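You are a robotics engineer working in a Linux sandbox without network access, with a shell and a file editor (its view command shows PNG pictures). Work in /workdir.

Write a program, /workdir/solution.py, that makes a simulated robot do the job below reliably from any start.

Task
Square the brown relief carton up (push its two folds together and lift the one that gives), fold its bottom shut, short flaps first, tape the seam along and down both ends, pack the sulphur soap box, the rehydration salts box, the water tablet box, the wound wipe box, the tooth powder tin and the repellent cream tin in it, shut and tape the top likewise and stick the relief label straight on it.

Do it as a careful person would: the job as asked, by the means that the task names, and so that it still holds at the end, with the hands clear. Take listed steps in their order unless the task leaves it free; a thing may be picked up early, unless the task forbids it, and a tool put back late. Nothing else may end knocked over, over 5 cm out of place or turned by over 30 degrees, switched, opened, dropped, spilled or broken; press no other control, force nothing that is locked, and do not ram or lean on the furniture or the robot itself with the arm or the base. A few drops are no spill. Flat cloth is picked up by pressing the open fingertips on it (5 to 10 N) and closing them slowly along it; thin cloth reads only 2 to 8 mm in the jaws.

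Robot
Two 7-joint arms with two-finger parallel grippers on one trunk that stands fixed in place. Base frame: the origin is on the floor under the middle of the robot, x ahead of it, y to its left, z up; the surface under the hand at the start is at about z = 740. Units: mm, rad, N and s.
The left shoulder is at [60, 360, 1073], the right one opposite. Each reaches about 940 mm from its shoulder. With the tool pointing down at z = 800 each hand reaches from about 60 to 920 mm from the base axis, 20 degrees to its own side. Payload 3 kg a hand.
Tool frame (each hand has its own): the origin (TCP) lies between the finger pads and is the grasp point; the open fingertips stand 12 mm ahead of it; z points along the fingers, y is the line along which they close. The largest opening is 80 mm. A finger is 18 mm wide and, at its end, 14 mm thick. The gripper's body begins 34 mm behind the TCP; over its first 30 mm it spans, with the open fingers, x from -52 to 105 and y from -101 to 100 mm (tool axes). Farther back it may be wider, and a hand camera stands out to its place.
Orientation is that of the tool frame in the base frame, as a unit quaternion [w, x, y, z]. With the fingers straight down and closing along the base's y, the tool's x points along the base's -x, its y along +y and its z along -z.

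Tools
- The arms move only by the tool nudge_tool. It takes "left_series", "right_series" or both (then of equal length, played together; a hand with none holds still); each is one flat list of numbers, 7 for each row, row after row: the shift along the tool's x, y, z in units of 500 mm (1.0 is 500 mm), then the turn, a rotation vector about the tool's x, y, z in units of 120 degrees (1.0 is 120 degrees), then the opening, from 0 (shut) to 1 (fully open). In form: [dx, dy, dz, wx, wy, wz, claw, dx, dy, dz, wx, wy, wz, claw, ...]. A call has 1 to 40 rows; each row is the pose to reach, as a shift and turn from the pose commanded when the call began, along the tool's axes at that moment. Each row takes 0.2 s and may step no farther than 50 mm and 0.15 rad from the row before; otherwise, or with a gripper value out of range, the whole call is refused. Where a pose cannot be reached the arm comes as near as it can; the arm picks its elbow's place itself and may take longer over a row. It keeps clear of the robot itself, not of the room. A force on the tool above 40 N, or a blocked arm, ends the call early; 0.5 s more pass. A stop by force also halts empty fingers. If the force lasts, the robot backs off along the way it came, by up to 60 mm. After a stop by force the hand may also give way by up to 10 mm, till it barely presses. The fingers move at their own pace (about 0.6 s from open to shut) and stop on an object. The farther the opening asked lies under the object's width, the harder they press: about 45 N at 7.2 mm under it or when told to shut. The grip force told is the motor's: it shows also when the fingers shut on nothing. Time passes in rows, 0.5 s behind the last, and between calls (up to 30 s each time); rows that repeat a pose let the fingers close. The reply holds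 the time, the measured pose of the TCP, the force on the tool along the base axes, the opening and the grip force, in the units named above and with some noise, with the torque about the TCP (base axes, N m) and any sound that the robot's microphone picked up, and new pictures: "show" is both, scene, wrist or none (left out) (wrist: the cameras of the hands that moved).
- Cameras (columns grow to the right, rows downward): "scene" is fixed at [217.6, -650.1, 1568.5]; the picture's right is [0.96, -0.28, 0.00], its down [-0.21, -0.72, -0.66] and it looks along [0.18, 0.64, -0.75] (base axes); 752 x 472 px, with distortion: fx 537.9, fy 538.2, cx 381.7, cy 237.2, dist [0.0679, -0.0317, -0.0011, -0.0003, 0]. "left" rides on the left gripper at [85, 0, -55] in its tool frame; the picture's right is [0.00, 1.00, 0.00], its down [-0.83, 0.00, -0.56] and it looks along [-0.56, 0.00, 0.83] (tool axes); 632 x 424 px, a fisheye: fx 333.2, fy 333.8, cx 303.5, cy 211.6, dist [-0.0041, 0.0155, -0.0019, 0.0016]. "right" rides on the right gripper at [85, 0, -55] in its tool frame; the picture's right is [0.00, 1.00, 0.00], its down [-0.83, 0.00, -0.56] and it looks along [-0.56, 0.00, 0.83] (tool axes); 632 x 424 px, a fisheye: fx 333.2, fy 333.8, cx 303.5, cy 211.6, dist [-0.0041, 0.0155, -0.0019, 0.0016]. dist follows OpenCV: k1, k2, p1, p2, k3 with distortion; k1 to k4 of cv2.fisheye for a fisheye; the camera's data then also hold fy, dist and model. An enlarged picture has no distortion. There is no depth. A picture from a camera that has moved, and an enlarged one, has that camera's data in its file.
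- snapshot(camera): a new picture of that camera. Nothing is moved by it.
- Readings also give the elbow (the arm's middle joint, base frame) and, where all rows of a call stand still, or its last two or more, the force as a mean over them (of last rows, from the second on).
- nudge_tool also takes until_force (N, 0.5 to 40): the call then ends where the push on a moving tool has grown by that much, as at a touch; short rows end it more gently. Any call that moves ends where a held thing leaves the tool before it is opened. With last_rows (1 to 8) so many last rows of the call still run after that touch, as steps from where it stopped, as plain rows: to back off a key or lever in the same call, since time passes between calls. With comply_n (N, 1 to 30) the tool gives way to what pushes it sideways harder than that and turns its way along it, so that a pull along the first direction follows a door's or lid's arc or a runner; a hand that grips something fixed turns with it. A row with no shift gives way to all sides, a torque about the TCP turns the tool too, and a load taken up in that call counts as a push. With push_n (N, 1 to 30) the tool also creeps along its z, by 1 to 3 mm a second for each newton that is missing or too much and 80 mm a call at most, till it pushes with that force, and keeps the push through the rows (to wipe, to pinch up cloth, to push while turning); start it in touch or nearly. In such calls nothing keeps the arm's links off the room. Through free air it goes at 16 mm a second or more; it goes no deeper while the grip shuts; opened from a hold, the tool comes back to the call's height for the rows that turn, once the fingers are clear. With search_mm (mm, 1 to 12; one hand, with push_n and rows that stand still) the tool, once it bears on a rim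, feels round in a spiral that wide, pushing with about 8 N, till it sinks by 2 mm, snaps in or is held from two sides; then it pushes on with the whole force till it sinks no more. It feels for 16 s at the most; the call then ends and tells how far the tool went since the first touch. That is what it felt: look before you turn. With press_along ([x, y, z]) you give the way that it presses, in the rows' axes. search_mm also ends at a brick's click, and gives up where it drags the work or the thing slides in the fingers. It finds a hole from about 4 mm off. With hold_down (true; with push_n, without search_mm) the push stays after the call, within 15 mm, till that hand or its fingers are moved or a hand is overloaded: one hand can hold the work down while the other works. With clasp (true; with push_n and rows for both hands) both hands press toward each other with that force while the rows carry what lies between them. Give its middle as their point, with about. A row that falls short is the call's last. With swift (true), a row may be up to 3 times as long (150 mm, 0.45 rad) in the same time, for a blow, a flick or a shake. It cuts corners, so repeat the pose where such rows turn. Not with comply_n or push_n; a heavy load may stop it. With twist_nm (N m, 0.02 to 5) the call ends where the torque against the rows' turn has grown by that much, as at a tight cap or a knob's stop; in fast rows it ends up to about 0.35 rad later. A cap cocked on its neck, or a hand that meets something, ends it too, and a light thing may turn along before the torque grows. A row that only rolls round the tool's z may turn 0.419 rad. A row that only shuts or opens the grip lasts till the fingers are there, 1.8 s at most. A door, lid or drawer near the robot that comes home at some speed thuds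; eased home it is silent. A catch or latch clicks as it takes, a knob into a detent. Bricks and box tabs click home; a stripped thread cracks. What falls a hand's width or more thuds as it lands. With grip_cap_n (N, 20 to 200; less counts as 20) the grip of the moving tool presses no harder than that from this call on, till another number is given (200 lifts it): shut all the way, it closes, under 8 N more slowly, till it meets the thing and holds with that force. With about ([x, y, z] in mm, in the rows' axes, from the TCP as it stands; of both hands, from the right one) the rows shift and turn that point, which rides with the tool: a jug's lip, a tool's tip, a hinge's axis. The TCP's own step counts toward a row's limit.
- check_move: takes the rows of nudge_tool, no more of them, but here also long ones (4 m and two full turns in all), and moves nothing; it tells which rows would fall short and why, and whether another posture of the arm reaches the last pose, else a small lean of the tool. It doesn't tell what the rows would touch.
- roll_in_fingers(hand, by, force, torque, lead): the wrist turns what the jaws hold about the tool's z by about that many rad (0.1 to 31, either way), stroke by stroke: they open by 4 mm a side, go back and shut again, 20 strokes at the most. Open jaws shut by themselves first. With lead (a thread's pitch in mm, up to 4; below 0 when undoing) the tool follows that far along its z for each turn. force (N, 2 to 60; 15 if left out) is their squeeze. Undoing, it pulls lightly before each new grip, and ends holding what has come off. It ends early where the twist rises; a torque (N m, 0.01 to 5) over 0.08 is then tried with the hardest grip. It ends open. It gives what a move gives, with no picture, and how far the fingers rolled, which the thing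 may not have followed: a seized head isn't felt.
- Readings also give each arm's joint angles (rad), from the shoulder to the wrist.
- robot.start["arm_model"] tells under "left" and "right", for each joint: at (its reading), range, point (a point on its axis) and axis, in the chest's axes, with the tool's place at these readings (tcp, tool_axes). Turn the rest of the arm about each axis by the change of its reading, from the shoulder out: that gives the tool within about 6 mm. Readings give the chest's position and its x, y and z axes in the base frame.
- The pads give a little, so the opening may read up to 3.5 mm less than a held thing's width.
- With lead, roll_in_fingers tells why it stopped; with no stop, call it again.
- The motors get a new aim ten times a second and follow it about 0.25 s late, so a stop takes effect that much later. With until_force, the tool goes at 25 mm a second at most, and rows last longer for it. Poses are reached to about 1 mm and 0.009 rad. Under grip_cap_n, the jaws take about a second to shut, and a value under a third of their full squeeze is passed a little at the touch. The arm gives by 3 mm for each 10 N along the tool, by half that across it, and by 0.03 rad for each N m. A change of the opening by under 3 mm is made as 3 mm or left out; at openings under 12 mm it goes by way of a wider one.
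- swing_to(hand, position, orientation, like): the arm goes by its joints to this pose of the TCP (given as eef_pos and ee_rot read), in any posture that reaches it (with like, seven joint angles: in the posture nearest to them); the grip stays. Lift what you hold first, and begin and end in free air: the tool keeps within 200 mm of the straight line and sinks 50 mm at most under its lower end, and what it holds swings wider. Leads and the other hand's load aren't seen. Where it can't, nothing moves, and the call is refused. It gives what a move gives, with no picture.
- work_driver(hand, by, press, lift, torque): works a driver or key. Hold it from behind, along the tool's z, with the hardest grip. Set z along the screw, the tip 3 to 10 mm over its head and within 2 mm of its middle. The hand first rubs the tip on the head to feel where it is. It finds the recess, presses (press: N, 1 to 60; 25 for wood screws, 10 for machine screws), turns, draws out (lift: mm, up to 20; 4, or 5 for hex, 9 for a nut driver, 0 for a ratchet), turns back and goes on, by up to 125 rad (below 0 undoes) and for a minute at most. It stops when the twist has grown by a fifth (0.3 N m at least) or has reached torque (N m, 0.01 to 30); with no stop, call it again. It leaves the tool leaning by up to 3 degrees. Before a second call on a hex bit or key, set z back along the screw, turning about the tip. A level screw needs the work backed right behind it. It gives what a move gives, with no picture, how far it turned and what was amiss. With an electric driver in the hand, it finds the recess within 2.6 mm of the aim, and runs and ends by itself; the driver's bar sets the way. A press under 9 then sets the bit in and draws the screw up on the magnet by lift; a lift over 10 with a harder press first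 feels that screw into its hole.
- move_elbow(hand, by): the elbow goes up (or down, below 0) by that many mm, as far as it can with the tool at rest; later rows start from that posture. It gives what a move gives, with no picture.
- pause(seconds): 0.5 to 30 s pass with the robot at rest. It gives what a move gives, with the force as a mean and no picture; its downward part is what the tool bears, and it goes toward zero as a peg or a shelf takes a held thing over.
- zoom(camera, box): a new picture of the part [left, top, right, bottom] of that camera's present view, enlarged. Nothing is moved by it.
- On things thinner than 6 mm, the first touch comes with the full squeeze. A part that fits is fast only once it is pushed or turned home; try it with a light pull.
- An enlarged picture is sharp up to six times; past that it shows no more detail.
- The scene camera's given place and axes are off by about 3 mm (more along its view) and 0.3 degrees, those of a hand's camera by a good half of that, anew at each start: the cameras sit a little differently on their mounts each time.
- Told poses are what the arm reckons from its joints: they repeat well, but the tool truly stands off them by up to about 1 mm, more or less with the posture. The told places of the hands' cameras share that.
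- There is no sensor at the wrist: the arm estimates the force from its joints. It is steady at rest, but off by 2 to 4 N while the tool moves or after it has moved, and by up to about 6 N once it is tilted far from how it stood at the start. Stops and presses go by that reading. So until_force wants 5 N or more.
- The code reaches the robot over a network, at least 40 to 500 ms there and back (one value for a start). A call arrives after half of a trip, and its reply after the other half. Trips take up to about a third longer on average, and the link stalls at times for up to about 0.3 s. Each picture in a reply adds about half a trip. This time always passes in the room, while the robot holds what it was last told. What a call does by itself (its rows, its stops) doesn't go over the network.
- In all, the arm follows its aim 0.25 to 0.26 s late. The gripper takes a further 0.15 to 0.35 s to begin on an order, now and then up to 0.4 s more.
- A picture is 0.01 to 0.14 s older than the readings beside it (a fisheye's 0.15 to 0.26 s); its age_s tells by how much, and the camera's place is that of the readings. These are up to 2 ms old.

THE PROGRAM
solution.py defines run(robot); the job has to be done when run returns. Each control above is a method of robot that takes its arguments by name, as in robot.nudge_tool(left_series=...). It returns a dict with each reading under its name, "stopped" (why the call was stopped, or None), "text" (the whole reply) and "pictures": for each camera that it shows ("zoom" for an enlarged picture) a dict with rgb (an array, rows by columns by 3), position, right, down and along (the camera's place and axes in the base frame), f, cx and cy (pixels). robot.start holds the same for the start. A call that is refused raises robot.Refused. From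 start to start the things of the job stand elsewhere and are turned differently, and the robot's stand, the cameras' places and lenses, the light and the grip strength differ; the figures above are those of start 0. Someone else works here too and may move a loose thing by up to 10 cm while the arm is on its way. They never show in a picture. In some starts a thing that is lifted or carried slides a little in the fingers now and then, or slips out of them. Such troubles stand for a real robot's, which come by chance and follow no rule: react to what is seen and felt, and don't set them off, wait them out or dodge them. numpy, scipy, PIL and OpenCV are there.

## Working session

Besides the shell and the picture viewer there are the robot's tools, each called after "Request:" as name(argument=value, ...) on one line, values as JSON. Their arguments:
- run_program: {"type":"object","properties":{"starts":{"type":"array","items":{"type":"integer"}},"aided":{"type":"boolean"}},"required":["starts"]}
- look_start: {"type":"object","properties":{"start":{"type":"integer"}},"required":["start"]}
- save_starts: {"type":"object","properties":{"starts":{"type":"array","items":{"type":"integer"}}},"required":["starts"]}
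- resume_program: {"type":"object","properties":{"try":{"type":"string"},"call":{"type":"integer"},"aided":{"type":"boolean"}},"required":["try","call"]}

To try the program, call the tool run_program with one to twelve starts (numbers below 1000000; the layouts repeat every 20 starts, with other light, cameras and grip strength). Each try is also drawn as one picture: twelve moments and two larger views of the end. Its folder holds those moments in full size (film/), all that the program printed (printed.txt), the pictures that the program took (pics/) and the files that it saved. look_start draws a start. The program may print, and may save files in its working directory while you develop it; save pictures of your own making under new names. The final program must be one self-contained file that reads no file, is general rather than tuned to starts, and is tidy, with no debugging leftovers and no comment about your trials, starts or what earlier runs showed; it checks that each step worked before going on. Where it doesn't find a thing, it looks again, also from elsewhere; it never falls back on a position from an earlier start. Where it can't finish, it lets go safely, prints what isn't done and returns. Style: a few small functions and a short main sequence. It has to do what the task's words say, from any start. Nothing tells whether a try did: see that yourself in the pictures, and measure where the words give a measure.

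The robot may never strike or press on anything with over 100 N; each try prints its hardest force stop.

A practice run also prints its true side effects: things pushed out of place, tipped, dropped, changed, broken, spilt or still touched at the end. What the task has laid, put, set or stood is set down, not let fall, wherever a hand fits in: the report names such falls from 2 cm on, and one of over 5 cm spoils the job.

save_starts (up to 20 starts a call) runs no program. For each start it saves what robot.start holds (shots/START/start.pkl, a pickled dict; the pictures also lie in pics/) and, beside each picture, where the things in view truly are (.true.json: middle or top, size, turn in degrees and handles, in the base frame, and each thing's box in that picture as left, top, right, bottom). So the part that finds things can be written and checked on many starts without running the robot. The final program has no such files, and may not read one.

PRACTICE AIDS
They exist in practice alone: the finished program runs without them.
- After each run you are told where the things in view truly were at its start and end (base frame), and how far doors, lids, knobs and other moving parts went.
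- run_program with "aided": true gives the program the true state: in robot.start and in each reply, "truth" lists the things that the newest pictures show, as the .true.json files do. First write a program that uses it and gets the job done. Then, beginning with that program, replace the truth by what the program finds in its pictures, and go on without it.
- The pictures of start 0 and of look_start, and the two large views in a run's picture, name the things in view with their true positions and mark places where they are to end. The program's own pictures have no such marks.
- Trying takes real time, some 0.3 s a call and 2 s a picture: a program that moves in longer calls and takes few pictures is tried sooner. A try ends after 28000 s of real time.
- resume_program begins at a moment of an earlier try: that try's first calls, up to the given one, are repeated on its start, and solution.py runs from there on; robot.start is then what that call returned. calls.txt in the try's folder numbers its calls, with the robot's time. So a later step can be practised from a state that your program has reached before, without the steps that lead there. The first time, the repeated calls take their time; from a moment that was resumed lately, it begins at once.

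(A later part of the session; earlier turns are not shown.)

```bash
cd /workdir && wc -l p/*.py && cat p/a_core.py
```

```text
  275 p/a_core.py
  149 p/b_cam.py
  294 p/c_things.py
  194 p/d_carton.py
  225 p/e_tape.py
  189 p/f_pack.py
   61 p/g_label.py
   61 p/h_main.py
  131 p/z_dev.py
 1579 total
from collections import namedtuple
from contextlib import suppress
from functools import partial
from itertools import product

import cv2
import numpy as np
from scipy.optimize import minimize
from scipy.spatial.transform import Rotation

X, Y, Z = np.eye(3)
SIDE = {"left": 1, "right": -1}
HANDS = SIDE.items()
SHOULDER = {"left": (60, 360), "right": (60, -360)}
TABLE = 740.0
TIP = 12.0                      # fingertips ahead of the grasp point
CARRY = 270.0                   # a height that clears everything on the bench
STILL = (None, None, None)      # a way point that changes nothing


class Trouble(Exception):
    """A step did not work."""


class Slipped(Trouble):
    """A held thing left the fingers."""


def check(worked, complaint):
    if not worked:
        raise Trouble(complaint)


# ---------------------------------------------------------------- geometry

def vec(*v):
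    return np.array(v, float)


def floats(values):
    return [float(v) for v in values]


def sin(deg):
    return np.sin(np.radians(deg))


def cos(deg):
    return np.cos(np.radians(deg))


def unit(v):
    return np.asarray(v, float) / np.linalg.norm(v)


def wrap(deg, period=360):
    return (deg + period / 2) % period - period / 2


def rot(axis, deg):
    return Rotation.from_rotvec(axis * np.radians(deg)).as_matrix()


def rotvec(R):
    return Rotation.from_matrix(R).as_rotvec()


def down(yaw):
    """Fingers down; at yaw 0 they close along y and the camera is on the robot's side."""
    return rot(Z, yaw) @ np.diag([-1.0, 1.0, -1.0])


def reach(hand, p):
    return np.linalg.norm(p[:2] - SHOULDER[hand])


def lifted(pose, by):
    return pose[0] + by * Z, pose[1], pose[2]


def azimuth(hand, p):
    x, y = p[:2] - SHOULDER[hand]
    return np.degrees(np.arctan2(y, x))


def twist(hand, pose):
    """How far from mid-range the wrist of a hand pointing down is turned."""
    yaw = np.degrees(np.arctan2(-pose[1][0, 1], pose[1][1, 1]))
    return wrap(yaw - azimuth(hand, pose[0]) + 45 * SIDE[hand])


def elbow_up(hand, pose):
    """Roughly the joint angles of an arm that has its hand pointing down and its elbow on top."""
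    return np.radians([-SIDE[hand] * azimuth(hand, pose[0]), 10, 0, 120, 0, 60, SIDE[hand] * twist(hand, pose) - 45])


class Place:
    """A frame on the table: calling it turns local coordinates into base ones."""

    def __init__(self, x, y, yaw, z=0, pitch=0, roll=0):
        self.o, self.yaw, self.z, self.pitch, self.roll = vec(x, y, TABLE + z), yaw, z, pitch, roll
        self.R = Rotation.from_euler("ZYX", (yaw, pitch, roll), degrees=True).as_matrix()

    def __call__(self, *v):
        return self.o + self.R @ vec(*v)

    def points(self, local):
        return self.o + np.array(local) @ self.R.T

    def local(self, p):
        return (p - self.o) @ self.R

    def moved(self, dx=0, dy=0, turn=0):
        return Place(*self(dx, dy, 0)[:2], self.yaw + turn, self.z)

    def tips(self, at, R, opening=None):
        """Hand pose with the fingertips' middle at a local point, turned by a local R."""
        R = self.R @ R
        return self(*at) - TIP * R[:, 2], R, opening


# ---------------------------------------------------------------- motion

class Arms:
    """Moves the hands through absolute poses (position, rotation, opening in mm)."""

    def __init__(self, robot):
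        self.robot, self.now = robot, robot.start
        self.aim = {h: (*self.pose(h), 80.0) for h, _ in HANDS}
        self.squint = {h: np.zeros(3) for h, _ in HANDS}
        self.gain = {h: np.ones(3) for h, _ in HANDS}
        self.held = {}

    def pose(self, hand):
        w, x, y, z = self.now[hand + "_ee_rot"]
        return vec(*self.now[hand + "_eef_pos"]), Rotation.from_quat([x, y, z, w]).as_matrix()

    def force(self, hand):
        return vec(*self.now[hand + "_force"])

    def width(self, hand):
        return self.now[hand + "_grip_width"]

    def heard(self, sound):
        return any(line.startswith("heard") and sound in line for line in self.now["text"].splitlines())

    def sync(self, *hands):
        for h in hands or self.aim:
            self.aim[h] = (*self.pose(h), self.aim[h][2])

    def rows(self, ways, step):
        """Cuts way points into rows, equally many for each hand; None keeps a value."""
        last = {h: self.aim[h] for h in ways}
        rows = []
        for i in range(max(map(len, ways.values()))):
            goal = {h: tuple(a if v is None else v for a, v in zip(last[h], w[min(i, len(w) - 1)]))
                    for h, w in ways.items()}
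            turn = {h: rotvec(last[h][1].T @ goal[h][1]) for h in ways}
            n = max(1, *(int(np.ceil(max(np.linalg.norm(goal[h][0] - last[h][0]) / step,
                                         np.linalg.norm(turn[h]) / 0.12) - 1e-6)) for h in ways))
            for t in np.arange(1, n + 1) / n:
                rows.append({h: (last[h][0] + t * (goal[h][0] - last[h][0]),
                                 last[h][1] @ Rotation.from_rotvec(t * turn[h]).as_matrix(),
                                 goal[h][2]) for h in ways})
            last = goal
        return rows

    def series(self, hand, rows):
        p0, R0, _ = self.aim[hand]
        return [float(v) for p, R, opening in (row[hand] for row in rows)
                for v in (*R0.T @ (p - p0) / 500, *rotvec(R0.T @ R) / np.radians(120), opening / 80)]

    def go(self, step=40, show="none", slack=14, **kw):
        """go(left=way, right=way, ...); returns True if until_force ended the move."""
        ways = {h: kw.pop(h) for h, _ in HANDS if h in kw}
        rows = self.rows({h: w if isinstance(w, list) else [w] for h, w in ways.items()}, step)
        while rows:
            n = 1
            while n < min(40, len(rows)) and all(
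                    np.linalg.norm(rotvec(self.aim[h][1].T @ rows[n][h][1])) < 2 for h in ways):
                n += 1
            part, rows, start = rows[:n], rows[n:], dict(self.aim)
            self.now = self.robot.nudge_tool(show="none" if rows else show, **kw,
                                             **{h + "_series": self.series(h, part) for h in ways})
            self.aim.update(part[-1])
            if self.now["stopped"]:
                self.sync()
            elif "push_n" in kw:
                self.follow_creep(ways, kw, start)
            if self.touched():
                return True
            short = max(max(np.linalg.norm(self.pose(h)[0] - self.aim[h][0]),
                            90 * np.linalg.norm(rotvec(self.pose(h)[1].T @ self.aim[h][1]))) for h in ways)
            if short > 14:
                self.sync(*ways)
            check(short <= slack, "a pose was out of reach")
        return False

    def touched(self):
        """Whether the last move ended at an awaited touch; anything else that ended it is trouble."""
        stopped = self.now["stopped"] or ""
        for h, width in self.held.items():
            if self.width(h) < width - 10 or "left the tool" in stopped:
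                del self.held[h]
                raise Slipped(f"something slipped out of the {h} hand")
        check(not stopped or "as much as was asked" in stopped, stopped)
        return bool(stopped)

    def both(self, poses, **kw):
        """Follows a list of {hand: pose}."""
        return self.go(**{h: [p[h] for p in poses] for h in poses[0]}, **kw)

    def follow_creep(self, hands, kw, start):
        for h in hands:
            p, R, opening = self.aim[h]
            along = start[h][1] @ kw["press_along"]
            give = kw["push_n"] * (0.15 + 0.15 * (along @ R[:, 2]) ** 2)
            self.aim[h] = p + along * ((self.pose(h)[0] - p) @ along + give), R, opening

    def shifted(self, hand, by, opening=None):
        return self.aim[hand][0] + by, None, opening

    def raised(self, hand, height):
        return self.shifted(hand, Z * max(0, TABLE + height - self.aim[hand][0][2]))

    def grip(self, hand, newton=200):
        self.go(**{hand: [(None, None, 0)] * 4}, grip_cap_n=newton)
        self.held[hand] = self.width(hand)
        return self.held[hand]

    def open(self, hand, opening):
        self.held.pop(hand, None)
        self.go(**{hand: [(None, None, opening)] * 4})

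    def press(self, hand, way, along, newton, **kw):
        """Follows the way while pressing along a base direction."""
        self.go(**{hand: way}, push_n=newton, press_along=floats(self.aim[hand][1].T @ along), **kw)

    def swing(self, hand, pose, like=None):
        """Goes to a pose in a posture like the one given, or in a straight line if there is no such way."""
        x, y, z, w = Rotation.from_matrix(pose[1]).as_quat()
        try:
            self.now = self.robot.swing_to(hand=hand, position=floats(pose[0]), orientation=floats((w, x, y, z)),
                                           like=floats(like or elbow_up(hand, pose)))
        except self.robot.Refused:
            self.go(**{hand: pose}, slack=80)
        self.sync(hand)
        self.touched()

    def travel(self, hand, pose):
        """Takes the hand over everything on the bench to a pose."""
        above = vec(*pose[0][:2], max(pose[0][2], TABLE + CARRY))
        above[:2] -= unit(above[:2] - SHOULDER[hand]) * max(0, reach(hand, above) - 750)
        self.go(**{hand: self.raised(hand, CARRY)}, slack=80)
        self.swing(hand, (above, *pose[1:]))
        self.go(**{hand: pose}, slack=80)

    def look(self, *hands):
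        """Comes to rest and gives those hands' pictures."""
        self.go(show="wrist", **{h: STILL for h in hands})
        self.sync(*hands)
        return [self.picture(h) for h in hands]

    def look_from(self, **ways):
        self.go(slack=80, **ways)
        return self.look(*ways)

    def picture(self, hand):
        pic = self.now["pictures"][hand]
        axes = np.array([pic["right"], pic["down"], pic["along"]])
        return dict(pic, axes=Rotation.from_rotvec(self.squint[hand]).as_matrix().T @ axes, opening=self.width(hand),
                    rgb=cv2.GaussianBlur(np.float32(pic["rgb"] * self.gain[hand]), (0, 0), 0.7))

    def wait(self, seconds):
        self.now = self.robot.pause(seconds=seconds)
```

```bash
cd /workdir && cat p/b_cam.py && cat p/c_things.py
```

```text
# ---------------------------------------------------------------- cameras

BENCH = vec(60, 74, 82)
# hue, its tolerance, the least saturation and the least value
COLOURS = {"bench": (199, 15, 0.1, 30), "card": (31, 12, 0.3, 18), "red": (1, 12, 0.25, 30),
           "yellow": (50, 9, 0.3, 30), "orange": (23, 7, 0.4, 55), "blue": (226, 12, 0.28, 30),
           "green": (115, 40, 0.2, 30), "purple": (278, 35, 0.2, 30), "roll": (27, 12, 0.62, 20)}
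Fit = namedtuple("Fit", "place rest match area")


def camera_pose(target, yaw, tilt, distance):
    """Hand pose whose camera has the target clear of the fingers; tilt 0 looks straight down."""
    R = rot(Z, yaw) @ rot(Y, 24 - tilt) @ down(0)
    return target - R @ (vec(85, 0, -55) + distance * vec(-sin(24), 0, cos(24))), R, 80


def project(pic, points):
    """Pixels of base points in a hand camera's picture."""
    c = (points - pic["position"]) @ pic["axes"].T
    r = np.hypot(c[..., :1], c[..., 1:2]) + 1e-9
    t = np.arctan2(r, c[..., 2:])
    xy = c[..., :2] / r * t * np.polyval([*pic["dist"][::-1], 1], t * t)
    return xy * [pic["f"], pic["fy"]] + [pic["cx"], pic["cy"]]


def sample(pic, points):
    """Hue, saturation and value that a picture shows at an array of base points."""
    u, v = np.float32(project(pic, points)).transpose(2, 0, 1)
    return cv2.split(cv2.cvtColor(cv2.remap(pic["rgb"], u, v, cv2.INTER_LINEAR), cv2.COLOR_RGB2HSV))


class View:
    """The part of a picture around a point, cast on a plane that is level or faces the camera."""

    def __init__(self, pic, centre, half, n=320, level=False):
        self.eye, self.centre, self.n, self.scale = pic["position"], centre, n, n / 2 / half
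        self.normal = Z if level else unit(centre - self.eye)
        ex = unit(np.cross(Y, self.normal))
        self.axes = np.array([ex, np.cross(self.normal, ex)])
        self.points = centre + (np.mgrid[:n, :n].T - n / 2) / self.scale @ self.axes
        self.hue, self.sat, self.val = sample(pic, self.points)
        u, v = project(pic, self.points).transpose(2, 0, 1)
        past_fingers = (v < pic["cy"] + 68) | (abs(u - pic["cx"]) < 1.3 * pic["opening"])
        self.seen = (self.val > 0) & past_fingers & (v < pic["cy"] + 170)

    def has(self, colour):
        if colour == "white":
            return self.seen & (self.sat < 0.22) & (self.val > 105)
        hue, within, sat, val = COLOURS[colour]
        return self.seen & (abs(wrap(self.hue - hue)) < within) & (self.sat > sat) & (self.val > val)

    def score(self, colour, glossy=False):
        """Positive where the colour is, negative where it surely is not."""
        own = self.has(colour) | glossy & self.seen & (self.val > 150) & ~self.has("card")
        return cv2.GaussianBlur(np.float32(np.select([own, self.has("bench"), self.seen], [1, -1, -0.25])), (0, 0), 1)

    def cover(self, solids):
        """The outline of convex solids, each given by its corners, as a mask."""
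        mask = np.zeros((self.n, self.n), np.uint8)
        for corners in solids:
            ray = corners - self.eye
            hit = self.eye + ray * ((self.centre - self.eye) @ self.normal / (ray @ self.normal))[:, None]
            pixels = (hit - self.centre) @ self.axes.T * self.scale + self.n / 2
            cv2.fillConvexPoly(mask, cv2.convexHull(np.int32(np.clip(pixels, -9e3, 9e3) * 16)), 1, shift=4)
        return mask


def colour_gain(pic, target):
    """What takes a camera's colour cast out, judged by the blue bench."""
    view = View(pic, target + 100 * X, 100, level=True)
    rgb = cv2.cvtColor(cv2.merge([view.hue, view.sat, view.val]), cv2.COLOR_HSV2RGB)
    return BENCH / np.median(rgb[view.seen & (abs(view.hue - 200) < 30) & (view.sat > 0.1) & (view.val > 35)], axis=0)


def calibrate(arms, targets, height=490):
    """Turns each camera half round on the spot; how the picture shifts tells how it is off its told aim."""
    def turned(yaws):
        return {h: [camera_pose(targets[h], -s * yaw, 0, height) for yaw in yaws] for h, s in HANDS}

    def tint(pic, target, half):
        view = View(pic, target, half, 2 * half, level=True)
        return cv2.GaussianBlur(view.sat * np.minimum(view.val, 80) * cos(view.hue - 20), (0, 0), 1.5)

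    for (h, _), pic in zip(HANDS, arms.look_from(**turned((0, 60, 120, 180)))):
        arms.gain[h] = colour_gain(pic, targets[h])
    backward = [arms.picture(h) for h, _ in HANDS]
    for (h, _), first, second in zip(HANDS, arms.look_from(**turned((120, 60, 0))), backward):
        match = cv2.matchTemplate(tint(second, targets[h], 180), tint(first, targets[h], 150), cv2.TM_CCOEFF_NORMED)
        _, best, _, at = cv2.minMaxLoc(match)
        short('  cal',h,round(best,3),vec(*at)-30,arms.gain[h].round(2))
        if best > 0.8:
            arms.squint[h] = first["axes"] @ np.cross(-Z, (vec(*at, 30) - 30) / 2 / height)
    return [arms.picture(h) for h, _ in HANDS]


def block(place, x, y, z):
    return place.points([(a, b, c) for a in x for b in y for c in z])


def disc(place, radius, z):
    return place.points([(radius * cos(t), radius * sin(t), c) for t in range(0, 360, 20) for c in z])


def plan(pics, z=0):
    """Views of the whole work area at a height above the bench, 4 mm to a pixel."""
    return [View(pic, vec(550, -250, TABLE + z), 800, 400, level=True) for pic in pics]


def spread(mask, size):
    return cv2.blur(np.float32(mask), (size // 4, size // 4))


def seek(pics, z, heat, allowed):
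    """The allowed x, y at a height where heat(view) is greatest."""
    views = plan(pics, z)
    points = views[0].points
    total = sum(heat(view) for view in views) * allowed(points)
    return points.reshape(-1, 3)[total.argmax(), :2]


def descend(loss, guesses, steps):
    v = np.array(min(guesses, key=loss), float)
    for size in (1, 0.5, 0.2):
        options = {"initial_simplex": np.vstack([v, v + size * np.diag(steps)]), "xatol": 0.2, "fatol": 5}
        v = minimize(loss, v, method="Nelder-Mead", options=options).x
    return v


def fit(pics, colour, shape, guesses, steps, glossy=False):
    """Moves shape(place, *rest) till its outline suits the pictures best; the match runs from 0 to 1."""
    def masks(v):
        solids = shape(Place(*v[:3]), *v[3:])
        return [view.cover(solids) for view in views]

    def loss(v):
        return -sum(cv2.sumElems(score * mask)[0] for score, mask in zip(scores, masks(v)))

    corners = np.vstack([c for g in guesses for c in shape(Place(*g[:3]), *g[3:])])
    middle = (corners.min(0) + corners.max(0)) / 2
    views = [View(pic, middle, 1.2 * np.linalg.norm(corners - middle, axis=1).max() + 30) for pic in pics]
    scores = [view.score(colour, glossy) for view in views]
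    v = descend(loss, guesses, steps)
    inside = np.concatenate([score[mask > 0] for score, mask in zip(scores, masks(v))])
    DBG.append((views, scores, shape(Place(*v[:3]), *v[3:])))
    match = (inside > 0).sum() / (1 + max((inside != 0).sum(), inside.size / 3))
    return Fit(Place(*v[:3]), v[3:], match, inside.sum() / views[0].scale ** 2)
DBG = []
# ---------------------------------------------------------------- the things and their shapes

LONG, WIDE = 111.0, 97.0        # half the carton's outer length and width
FLAP = 95.0
RIM, UPTURNED = 94.0, 186.5     # height of the upper creases, upright and bottom up
FLOOR = 8.0
SPLAYED = -62, 0, -62, 0        # the flaps' angles during the packing
SEAM = 33                       # the seam's heading at which the right arm can tape it

GOODS = {"sulphur soap box": ("yellow", (78, 48, 28)), "rehydration salts box": ("orange", (72, 48, 32)),
         "water tablet box": ("blue", (70, 42, 24)), "wound wipe box": ("green", (66, 50, 30)),
         "tooth powder tin": ("red", (46, 46, 34)), "repellent cream tin": ("purple", (50, 50, 28))}

# the tape gun's side plate and the middle of its handle, from the middle of the roll
PLATE = [(-79, 14, -28), (-79, -40, -28), (107, -72, -28), (116, -58, -28), (21, 18, -28)]
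HANDLE = vec(-123.5, -27.5, 0)


def flat_shape(place):
    """The flat carton; its place is the middle of the long wall that lies underneath."""
    return [block(place, (-141, 141), (-301, 111), (0, 12))]


def tube_shape(place, corner):
    """The opened carton on that wall, with the angle that the next wall makes with the bench."""
    return [place.points([(x, y - s * cos(corner), 1 + s * sin(corner))
                          for x in (-141, 141) for y in (-LONG, LONG) for s in (0, 2 * WIDE - 1)])]


def box_shape(crease):
    """The standing carton with its shear and the angles of the left, near, right and far flap."""
    def shape(place, shear, *flaps):
        solids = [block(Place(0, 0, 0), (-LONG, LONG), (-WIDE, WIDE), (0, crease))]
        for side, phi in zip((0, 90, 180, 270), np.clip(flaps, -120, 90)):
            a, b = (WIDE, LONG) if side % 180 else (LONG, WIDE)
            solids.append(Place(0, 0, side).points([(x, b - s * sin(phi), crease + s * cos(phi) + 2)
                                                    for x in (3 - a, a - 3) for s in (0, FLAP - 2)]))
        return [place.points(c - TABLE * Z + np.outer(c[:, 1], X) * sin(shear)) for c in solids]
    return shape


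def gun_shape(place):
    """The red parts of the tape gun: handle and hub."""
    return [block(place, (-153, -26), (-32, -7), (17, 42)), disc(place.moved(34, 8), 37, (56,))]


def gun_parts(gun, view):
    """Masks of the red and the brown that a gun shows in a view; its frame is at the middle of the roll."""
    side = gun.local(view.eye)[2]
    hub = view.cover([disc(gun, 37, (np.copysign(25, side),))]) * (abs(side) > 25)
    red = hub | view.cover([block(gun, (-187, -60), (-38.5, -16.5), (-17, 17))])
    clear = 1 - view.cover([gun.points(PLATE)]) * (side < -28)
    tape = gun.points([(x, y, z) for x, y in ((40, 33), (115, -52)) for z in (-24, 24)])
    return red * clear, view.cover([disc(gun, 52, (-25, 25)), tape]) * (1 - red) * clear


def label_shape(z):
    return lambda place: [block(place, (-55, 55), (-45.5, 45.5), (z,))]


def good_shape(size, base=0):
    """A box, an upright tin or a tin on its side, at a height above the bench."""
    def shape(place, z=base):
        z = max(z, 0)
        if l == w:
            return [disc(place, l / 2, (z, z + h))]
        if l == h:
            return [place.points([(l / 2 * cos(t), y, z + h / 2 * (1 + sin(t)))
                                  for t in range(0, 360, 20) for y in (-w / 2, w / 2)])]
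        return [block(place, (-l / 2, l / 2), (-w / 2, w / 2), (z, z + h))]

    l, w, h = size
    return shape


def near(place, radius):
    return lambda points: np.linalg.norm((points - place.o)[..., :2], axis=-1) < radius


def alike(a, b, distance, turn):
    return near(a, distance)(b.o) and abs(wrap(a.yaw - b.yaw)) < turn


def find_flat(pics, allowed):
    middle = seek(pics, 5, lambda view: spread(view.has("card"), 280), allowed)
    guesses = [(*Place(*middle, yaw)(0, 95, 0)[:2], yaw) for yaw in range(-60, 61, 15)]
    found = fit(pics, "card", flat_shape, guesses, (20, 20, 8))
    return found.match > 0.85 and found.place


def find_gun(pics, allowed):
    hub = seek(pics, 56, lambda view: spread(view.has("red"), 70), allowed)
    guesses = [(*Place(*hub, yaw)(-34, -8, 0)[:2], yaw) for yaw in range(-180, 180, 10)]
    found = fit(pics, "red", gun_shape, guesses, (8, 8, 5))
    return found.match > 0.75 and found.place


def misfit(views, scores, v):
    gun = Place(*v)
    sunk = max(0, TABLE - 5 - gun.points(PLATE)[:, 2].min())
    return 100 * sunk - sum(cv2.sumElems(score * mask)[0] for view, both in zip(views, scores)
                            for score, mask in zip(both, gun_parts(gun, view)))


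def same_handle(gun):
    """Other poses of the gun that have the handle in the same place."""
    for way, roll in product((1, -1), range(0, 360, 90)):
        yaw, pitch = gun.yaw + 90 * (1 - way), way * gun.pitch
        x, y, z = gun(*HANDLE) - Place(0, 0, yaw, 0, pitch, roll)(*HANDLE)
        yield x, y, yaw, z, pitch, roll


def find_fallen(pics, allowed):
    """The frame of a gun that lies any way up, and perhaps on something else."""
    def heat(view):
        return spread(view.has("roll") | view.has("red"), 100) * np.sqrt(spread(view.has("red"), 280))

    def best_of(starts):
        return min((descend(loss, [start], (15, 15, 8, 15, 10, 20)) for start in starts), key=loss)

    middles = [vec(*seek(pics, z + 20, heat, allowed), z) for z in (30, 55, 130, 220)]
    views = [View(pic, middles[2] + TABLE * Z, 330, 300) for pic in pics]
    sharp = [(2 * view.score("red"), view.score("roll") + np.float32(view.has("card")) / 4) for view in views]
    soft = [[cv2.GaussianBlur(np.maximum(score, 0), (0, 0), 3) - 0.3 for score in both] for both in sharp]
    loss = partial(misfit, views, sharp)
    best = best_of(min(((x + off * sin(yaw), y - off * cos(yaw), yaw, z, pitch, roll) for x, y, z in middles
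                        for yaw in range(0, 360, 12) for off in (-20, 0, 20)), key=partial(misfit, views, soft))
                   for roll, pitch in ((0, 0), (90, -7), (135, 0), (180, 0), (225, 0), (270, -22), (270, 35)))
    best = best_of([best, *same_handle(Place(*best))])
    DBG.append((views,best,-loss(best)/len(views)/views[0].scale**2))
    return -loss(best) > 300 * len(views) and Place(*best)


def find_label(pics, allowed):
    middle = seek(pics, 75, lambda v: spread(v.has("white"), 90) * spread(v.seen & (v.val < 55), 150), allowed)
    found = fit(pics, "white", label_shape(75), [(*middle, yaw) for yaw in range(-40, 41, 10)], (8, 8, 5))
    return found.match > 0.6 and found.place


def seek_good(pics, z, colour, allowed):
    return seek(pics, z, lambda view: spread(view.has(colour) + 0.2 * view.has("white"), 48), allowed)


def find_good(pics, allowed, colour, size, z=0):
    """The place and size of one of the goods that lies a known way up."""
    middle = seek_good(pics, z + size[2], colour, allowed)
    found = fit(pics, colour, good_shape(size, z), [(*middle, yaw) for yaw in range(0, 180, 15)], (6, 6, 10), True)
    return found.match > 0.6 and (Place(*found.place.o[:2], found.place.yaw, z), size)


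def find_stray(pics, allowed, colour, size):
    """The same for one that may lie any way up, and on something else."""
    l, w, h = size
    middles = {z: seek_good(pics, z + h, colour, allowed) for z in (0, 30, 75)}
    guesses = [(*middle, yaw, z) for z, middle in middles.items() for yaw in range(0, 180, 15)]
    found, size = max(((fit(pics, colour, good_shape(size), guesses, (6, 6, 10, 8), True), size)
                       for size in {(l, w, h), (l, h, w), (w, h, l)}), key=lambda option: option[0].area)
    return found.match > 0.5 and (Place(*found.place.o[:2], found.place.yaw, found.rest[0] * (found.rest[0] > 7)), size)


def survey(arms, hand, place):
    """Pictures of a place, from one side after another."""
    for turn, tilts, distance in ((0, (5, 30), 400), (-50, (18, 30), 450), (45, (18, 30), 500)):
        tilt = np.interp(reach(hand, place.o), (350, 700), tilts)
        arms.travel(hand, camera_pose(place.o, azimuth(hand, place.o) + turn, tilt, distance))
        yield arms.look(hand)[0]


def search(arms, hand, place, find, *what):
    for pic in survey(arms, hand, place):
        found = find([pic], near(place, 220), *what)
        if found:
            return found
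    raise Trouble("a thing was nowhere to be seen")


def view_pose(box, hand):
    return camera_pose(box(0, 0, 110), -55 if hand == "left" else 90, 38, 520)


def look_round(arms, poses):
    """Pictures from a high pose of each hand; an elbow that has wandered is brought back on top."""
    arms.go(slack=80, **{h: [arms.raised(h, 350), poses[h]] for h in SIDE})
    for h in SIDE:
        if abs(arms.now[h + "_joint angles"][2]) > 0.6:
            arms.swing(h, arms.aim[h])
    return arms.look(*SIDE)


def carton_views(arms, box):
    return look_round(arms, {h: view_pose(box, h) for h in SIDE})


def find_tube(arms, bench):
    """Measures the opened carton while it lies on its wall."""
    flat = bench.flat
    guesses = [(*flat(dx, dy, 0)[:2], flat.yaw, 85) for dx in (-50, 0, 50) for dy in range(-160, 41, 20)]
    tube, (corner,), match, _ = fit(carton_views(arms, flat.moved(0, -70)), "card", tube_shape, guesses, (15, 15, 5, 8))
    check(match > 0.85 and 68 < corner < 112, "the carton did not stay square")
    bench.tube = tube.moved(0, -135 / np.tan(np.radians(corner)))


def find_box(arms, bench, flaps, box=None, pics=None):
    """Measures the place of the standing carton and the angles of its flaps, beginning with those expected."""
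    box = box or bench.box
    guesses = [(*box(dx, dy, 0)[:2], box.yaw + turn, 0, *flaps)
               for dx in (-50, 0, 50) for dy in (-50, 0, 50) for turn in (-15, 0, 15)]
    found = fit(pics or carton_views(arms, box), "card", box_shape(bench.crease), guesses, (15, 15, 6, 4, 15, 15, 15, 15))
    check(found.match > 0.7, "the carton does not stand as it should")
    bench.box, bench.flaps = found.place, found.rest[1:]


# ---------------------------------------------------------------- the bench

def hand_points(pose):
    """Points on the underside of a hand."""
    p, R, opening = pose
    fingers = [(x, s * (opening / 2 + t), z) for x in (-9, 9) for s in (-1, 1)
               for z, t in ((12, 0), (12, 14), (-10, 18), (-34, 26))]
    body = [(x, y, -34) for x in (-31, 31) for y in np.linspace(-101, 101, 9)]
    camera = [(x, y, z) for x, z in ((65, -34), (105, -34), (-52, -44)) for y in (-25, 25)]
    return p + np.array(fingers + body + camera) @ R.T


def room(points, blocks):
    """Least distance of the points from blocks (place, size) that stand on the bench."""
    return min(((abs(place.local(points)) - vec(*size) * [.5, .5, 1]).max(1)).min() for place, size in blocks)


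class Bench:
    """Where everything was last seen, and the places chosen to work at."""

    def __init__(self, arms):
        self.gun_home = self.tube = self.box = self.crease = self.flaps = None
        self.packed = []
        pics = calibrate(arms, {"left": vec(430, 160, TABLE), "right": vec(430, -490, TABLE)})
        self.find_edges(pics)
        pics += arms.look_from(left=camera_pose(vec(self.front + 300, self.left - 150, TABLE), 0, 24, 560),
                               right=camera_pose(vec(self.front + 300, self.left - 720, TABLE), 0, 24, 560))
        self.find_things(arms, pics[::2], pics[1::2])
        self.choose_places(pics[1::2])

    def find_edges(self, pics):
        views = plan(pics)
        blue = cv2.erode(np.uint8(sum(view.has("bench") for view in views) > 0), np.ones((5, 5))) > 0
        low, high = np.percentile(views[0].points[blue], (0.2, 99.8), axis=0)
        self.front, self.right, self.left = low[0] - 6, low[1] - 6, high[1] + 6

    def holds(self, points):
        x, y = points[..., 0], points[..., 1]
        return (x > self.front + 10) & (x < self.front + 480) & (y > self.right) & (y < self.left)

    def find_things(self, arms, left, right):
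        def beside(low, high):
            return lambda p: self.holds(p) & (self.flat.local(p)[..., 1] > low) & (self.flat.local(p)[..., 1] < high)

        middle = Place(self.front + 200, (self.left + self.right) / 2, 0)
        self.flat = find_flat(left + right, self.holds) or search(arms, "right", middle, find_flat)
        self.gun = find_gun(right, beside(-900, -300)) or search(arms, "right", self.flat.moved(0, -420), find_gun)
        self.label = find_label(left, beside(115, 450)) or search(arms, "left", self.flat.moved(90, 200), find_label)
        self.feeder = [(self.label.moved(28), (120, 118, 76)), (self.label, (110, 91, 76))]
        self.goods = {name: find_good(left, lambda p: beside(115, 900)(p) & ~near(self.label, 70)(p), *look)
                      or search(arms, "left", self.label.moved(-60, 150), find_good, *look)
                      for name, look in GOODS.items()}

    def blocks(self, but=None):
        return self.feeder + [good for name, good in self.goods.items() if name != but]

    def taken(self):
        """The room that the carton takes, flat, while it is opened and standing."""
        return [(place.moved(0, -95), (290, 480, 30)) for place in (self.flat, self.opening)] + [
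            (self.spot, OPEN_CARTON), (Place(*self.spot.o[:2], 0), (300, 300, 30))]

    def choose_places(self, pics):
        self.opening = Place(max(self.front + 115, 390), self.label.o[1] - 170, 0)
        while room(np.vstack([hand_points(self.opening.tips((0, 133, 1), down(-90), 45)),
                              block(self.opening, (-141, 141), (110,), (0,))]), self.blocks()) < 15:
            self.opening = self.opening.moved(0, -5)
        self.park = Place(self.front + 200, max(self.opening.o[1] - 510, self.right + 75), 0)
        leaflet = np.vstack([v.points[cv2.erode(np.uint8(v.seen & (v.sat < 0.2) & (v.val > 70)), np.ones((4, 4))) > 0]
                             for v in plan(pics)] + [vec(999, self.label.o[1] - 170, 0)])
        self.back = leaflet[(leaflet[:, 0] > self.front + 330) & (abs(leaflet[:, 1] - self.label.o[1] + 170) < 60), 0].min()
        self.spot = max((Place(self.front + dx, self.label.o[1] - dy, SEAM)
                         for dx in range(110, 290, 10) for dy in range(150, 340, 10)), key=self.worth)

    def worth(self, box):
        """How well a place suits the work on the standing carton."""
        feeder = np.vstack([block(p, (-l / 2, l / 2), (-w / 2, w / 2), (0,)) for p, (l, w, _) in self.feeder])
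        margins = (770 - reach("left", box.o),
                   reach("right", box.o) - 380, reach("right", box(-355, 0, 0)) - 125,
                   room(feeder, [(box, (250, 390, 99)), (box.moved(190), (140, 110, 99))]),
                   self.back - 195 - box.o[0], box.o[0] - self.front - 120)
        goods = room(np.array([place.o for place, _ in self.goods.values()]), [(box, (226, 366, 99))])
        return 3 * min(*margins, 0) + min(*margins, 30) + min(goods, 70) / 2
```

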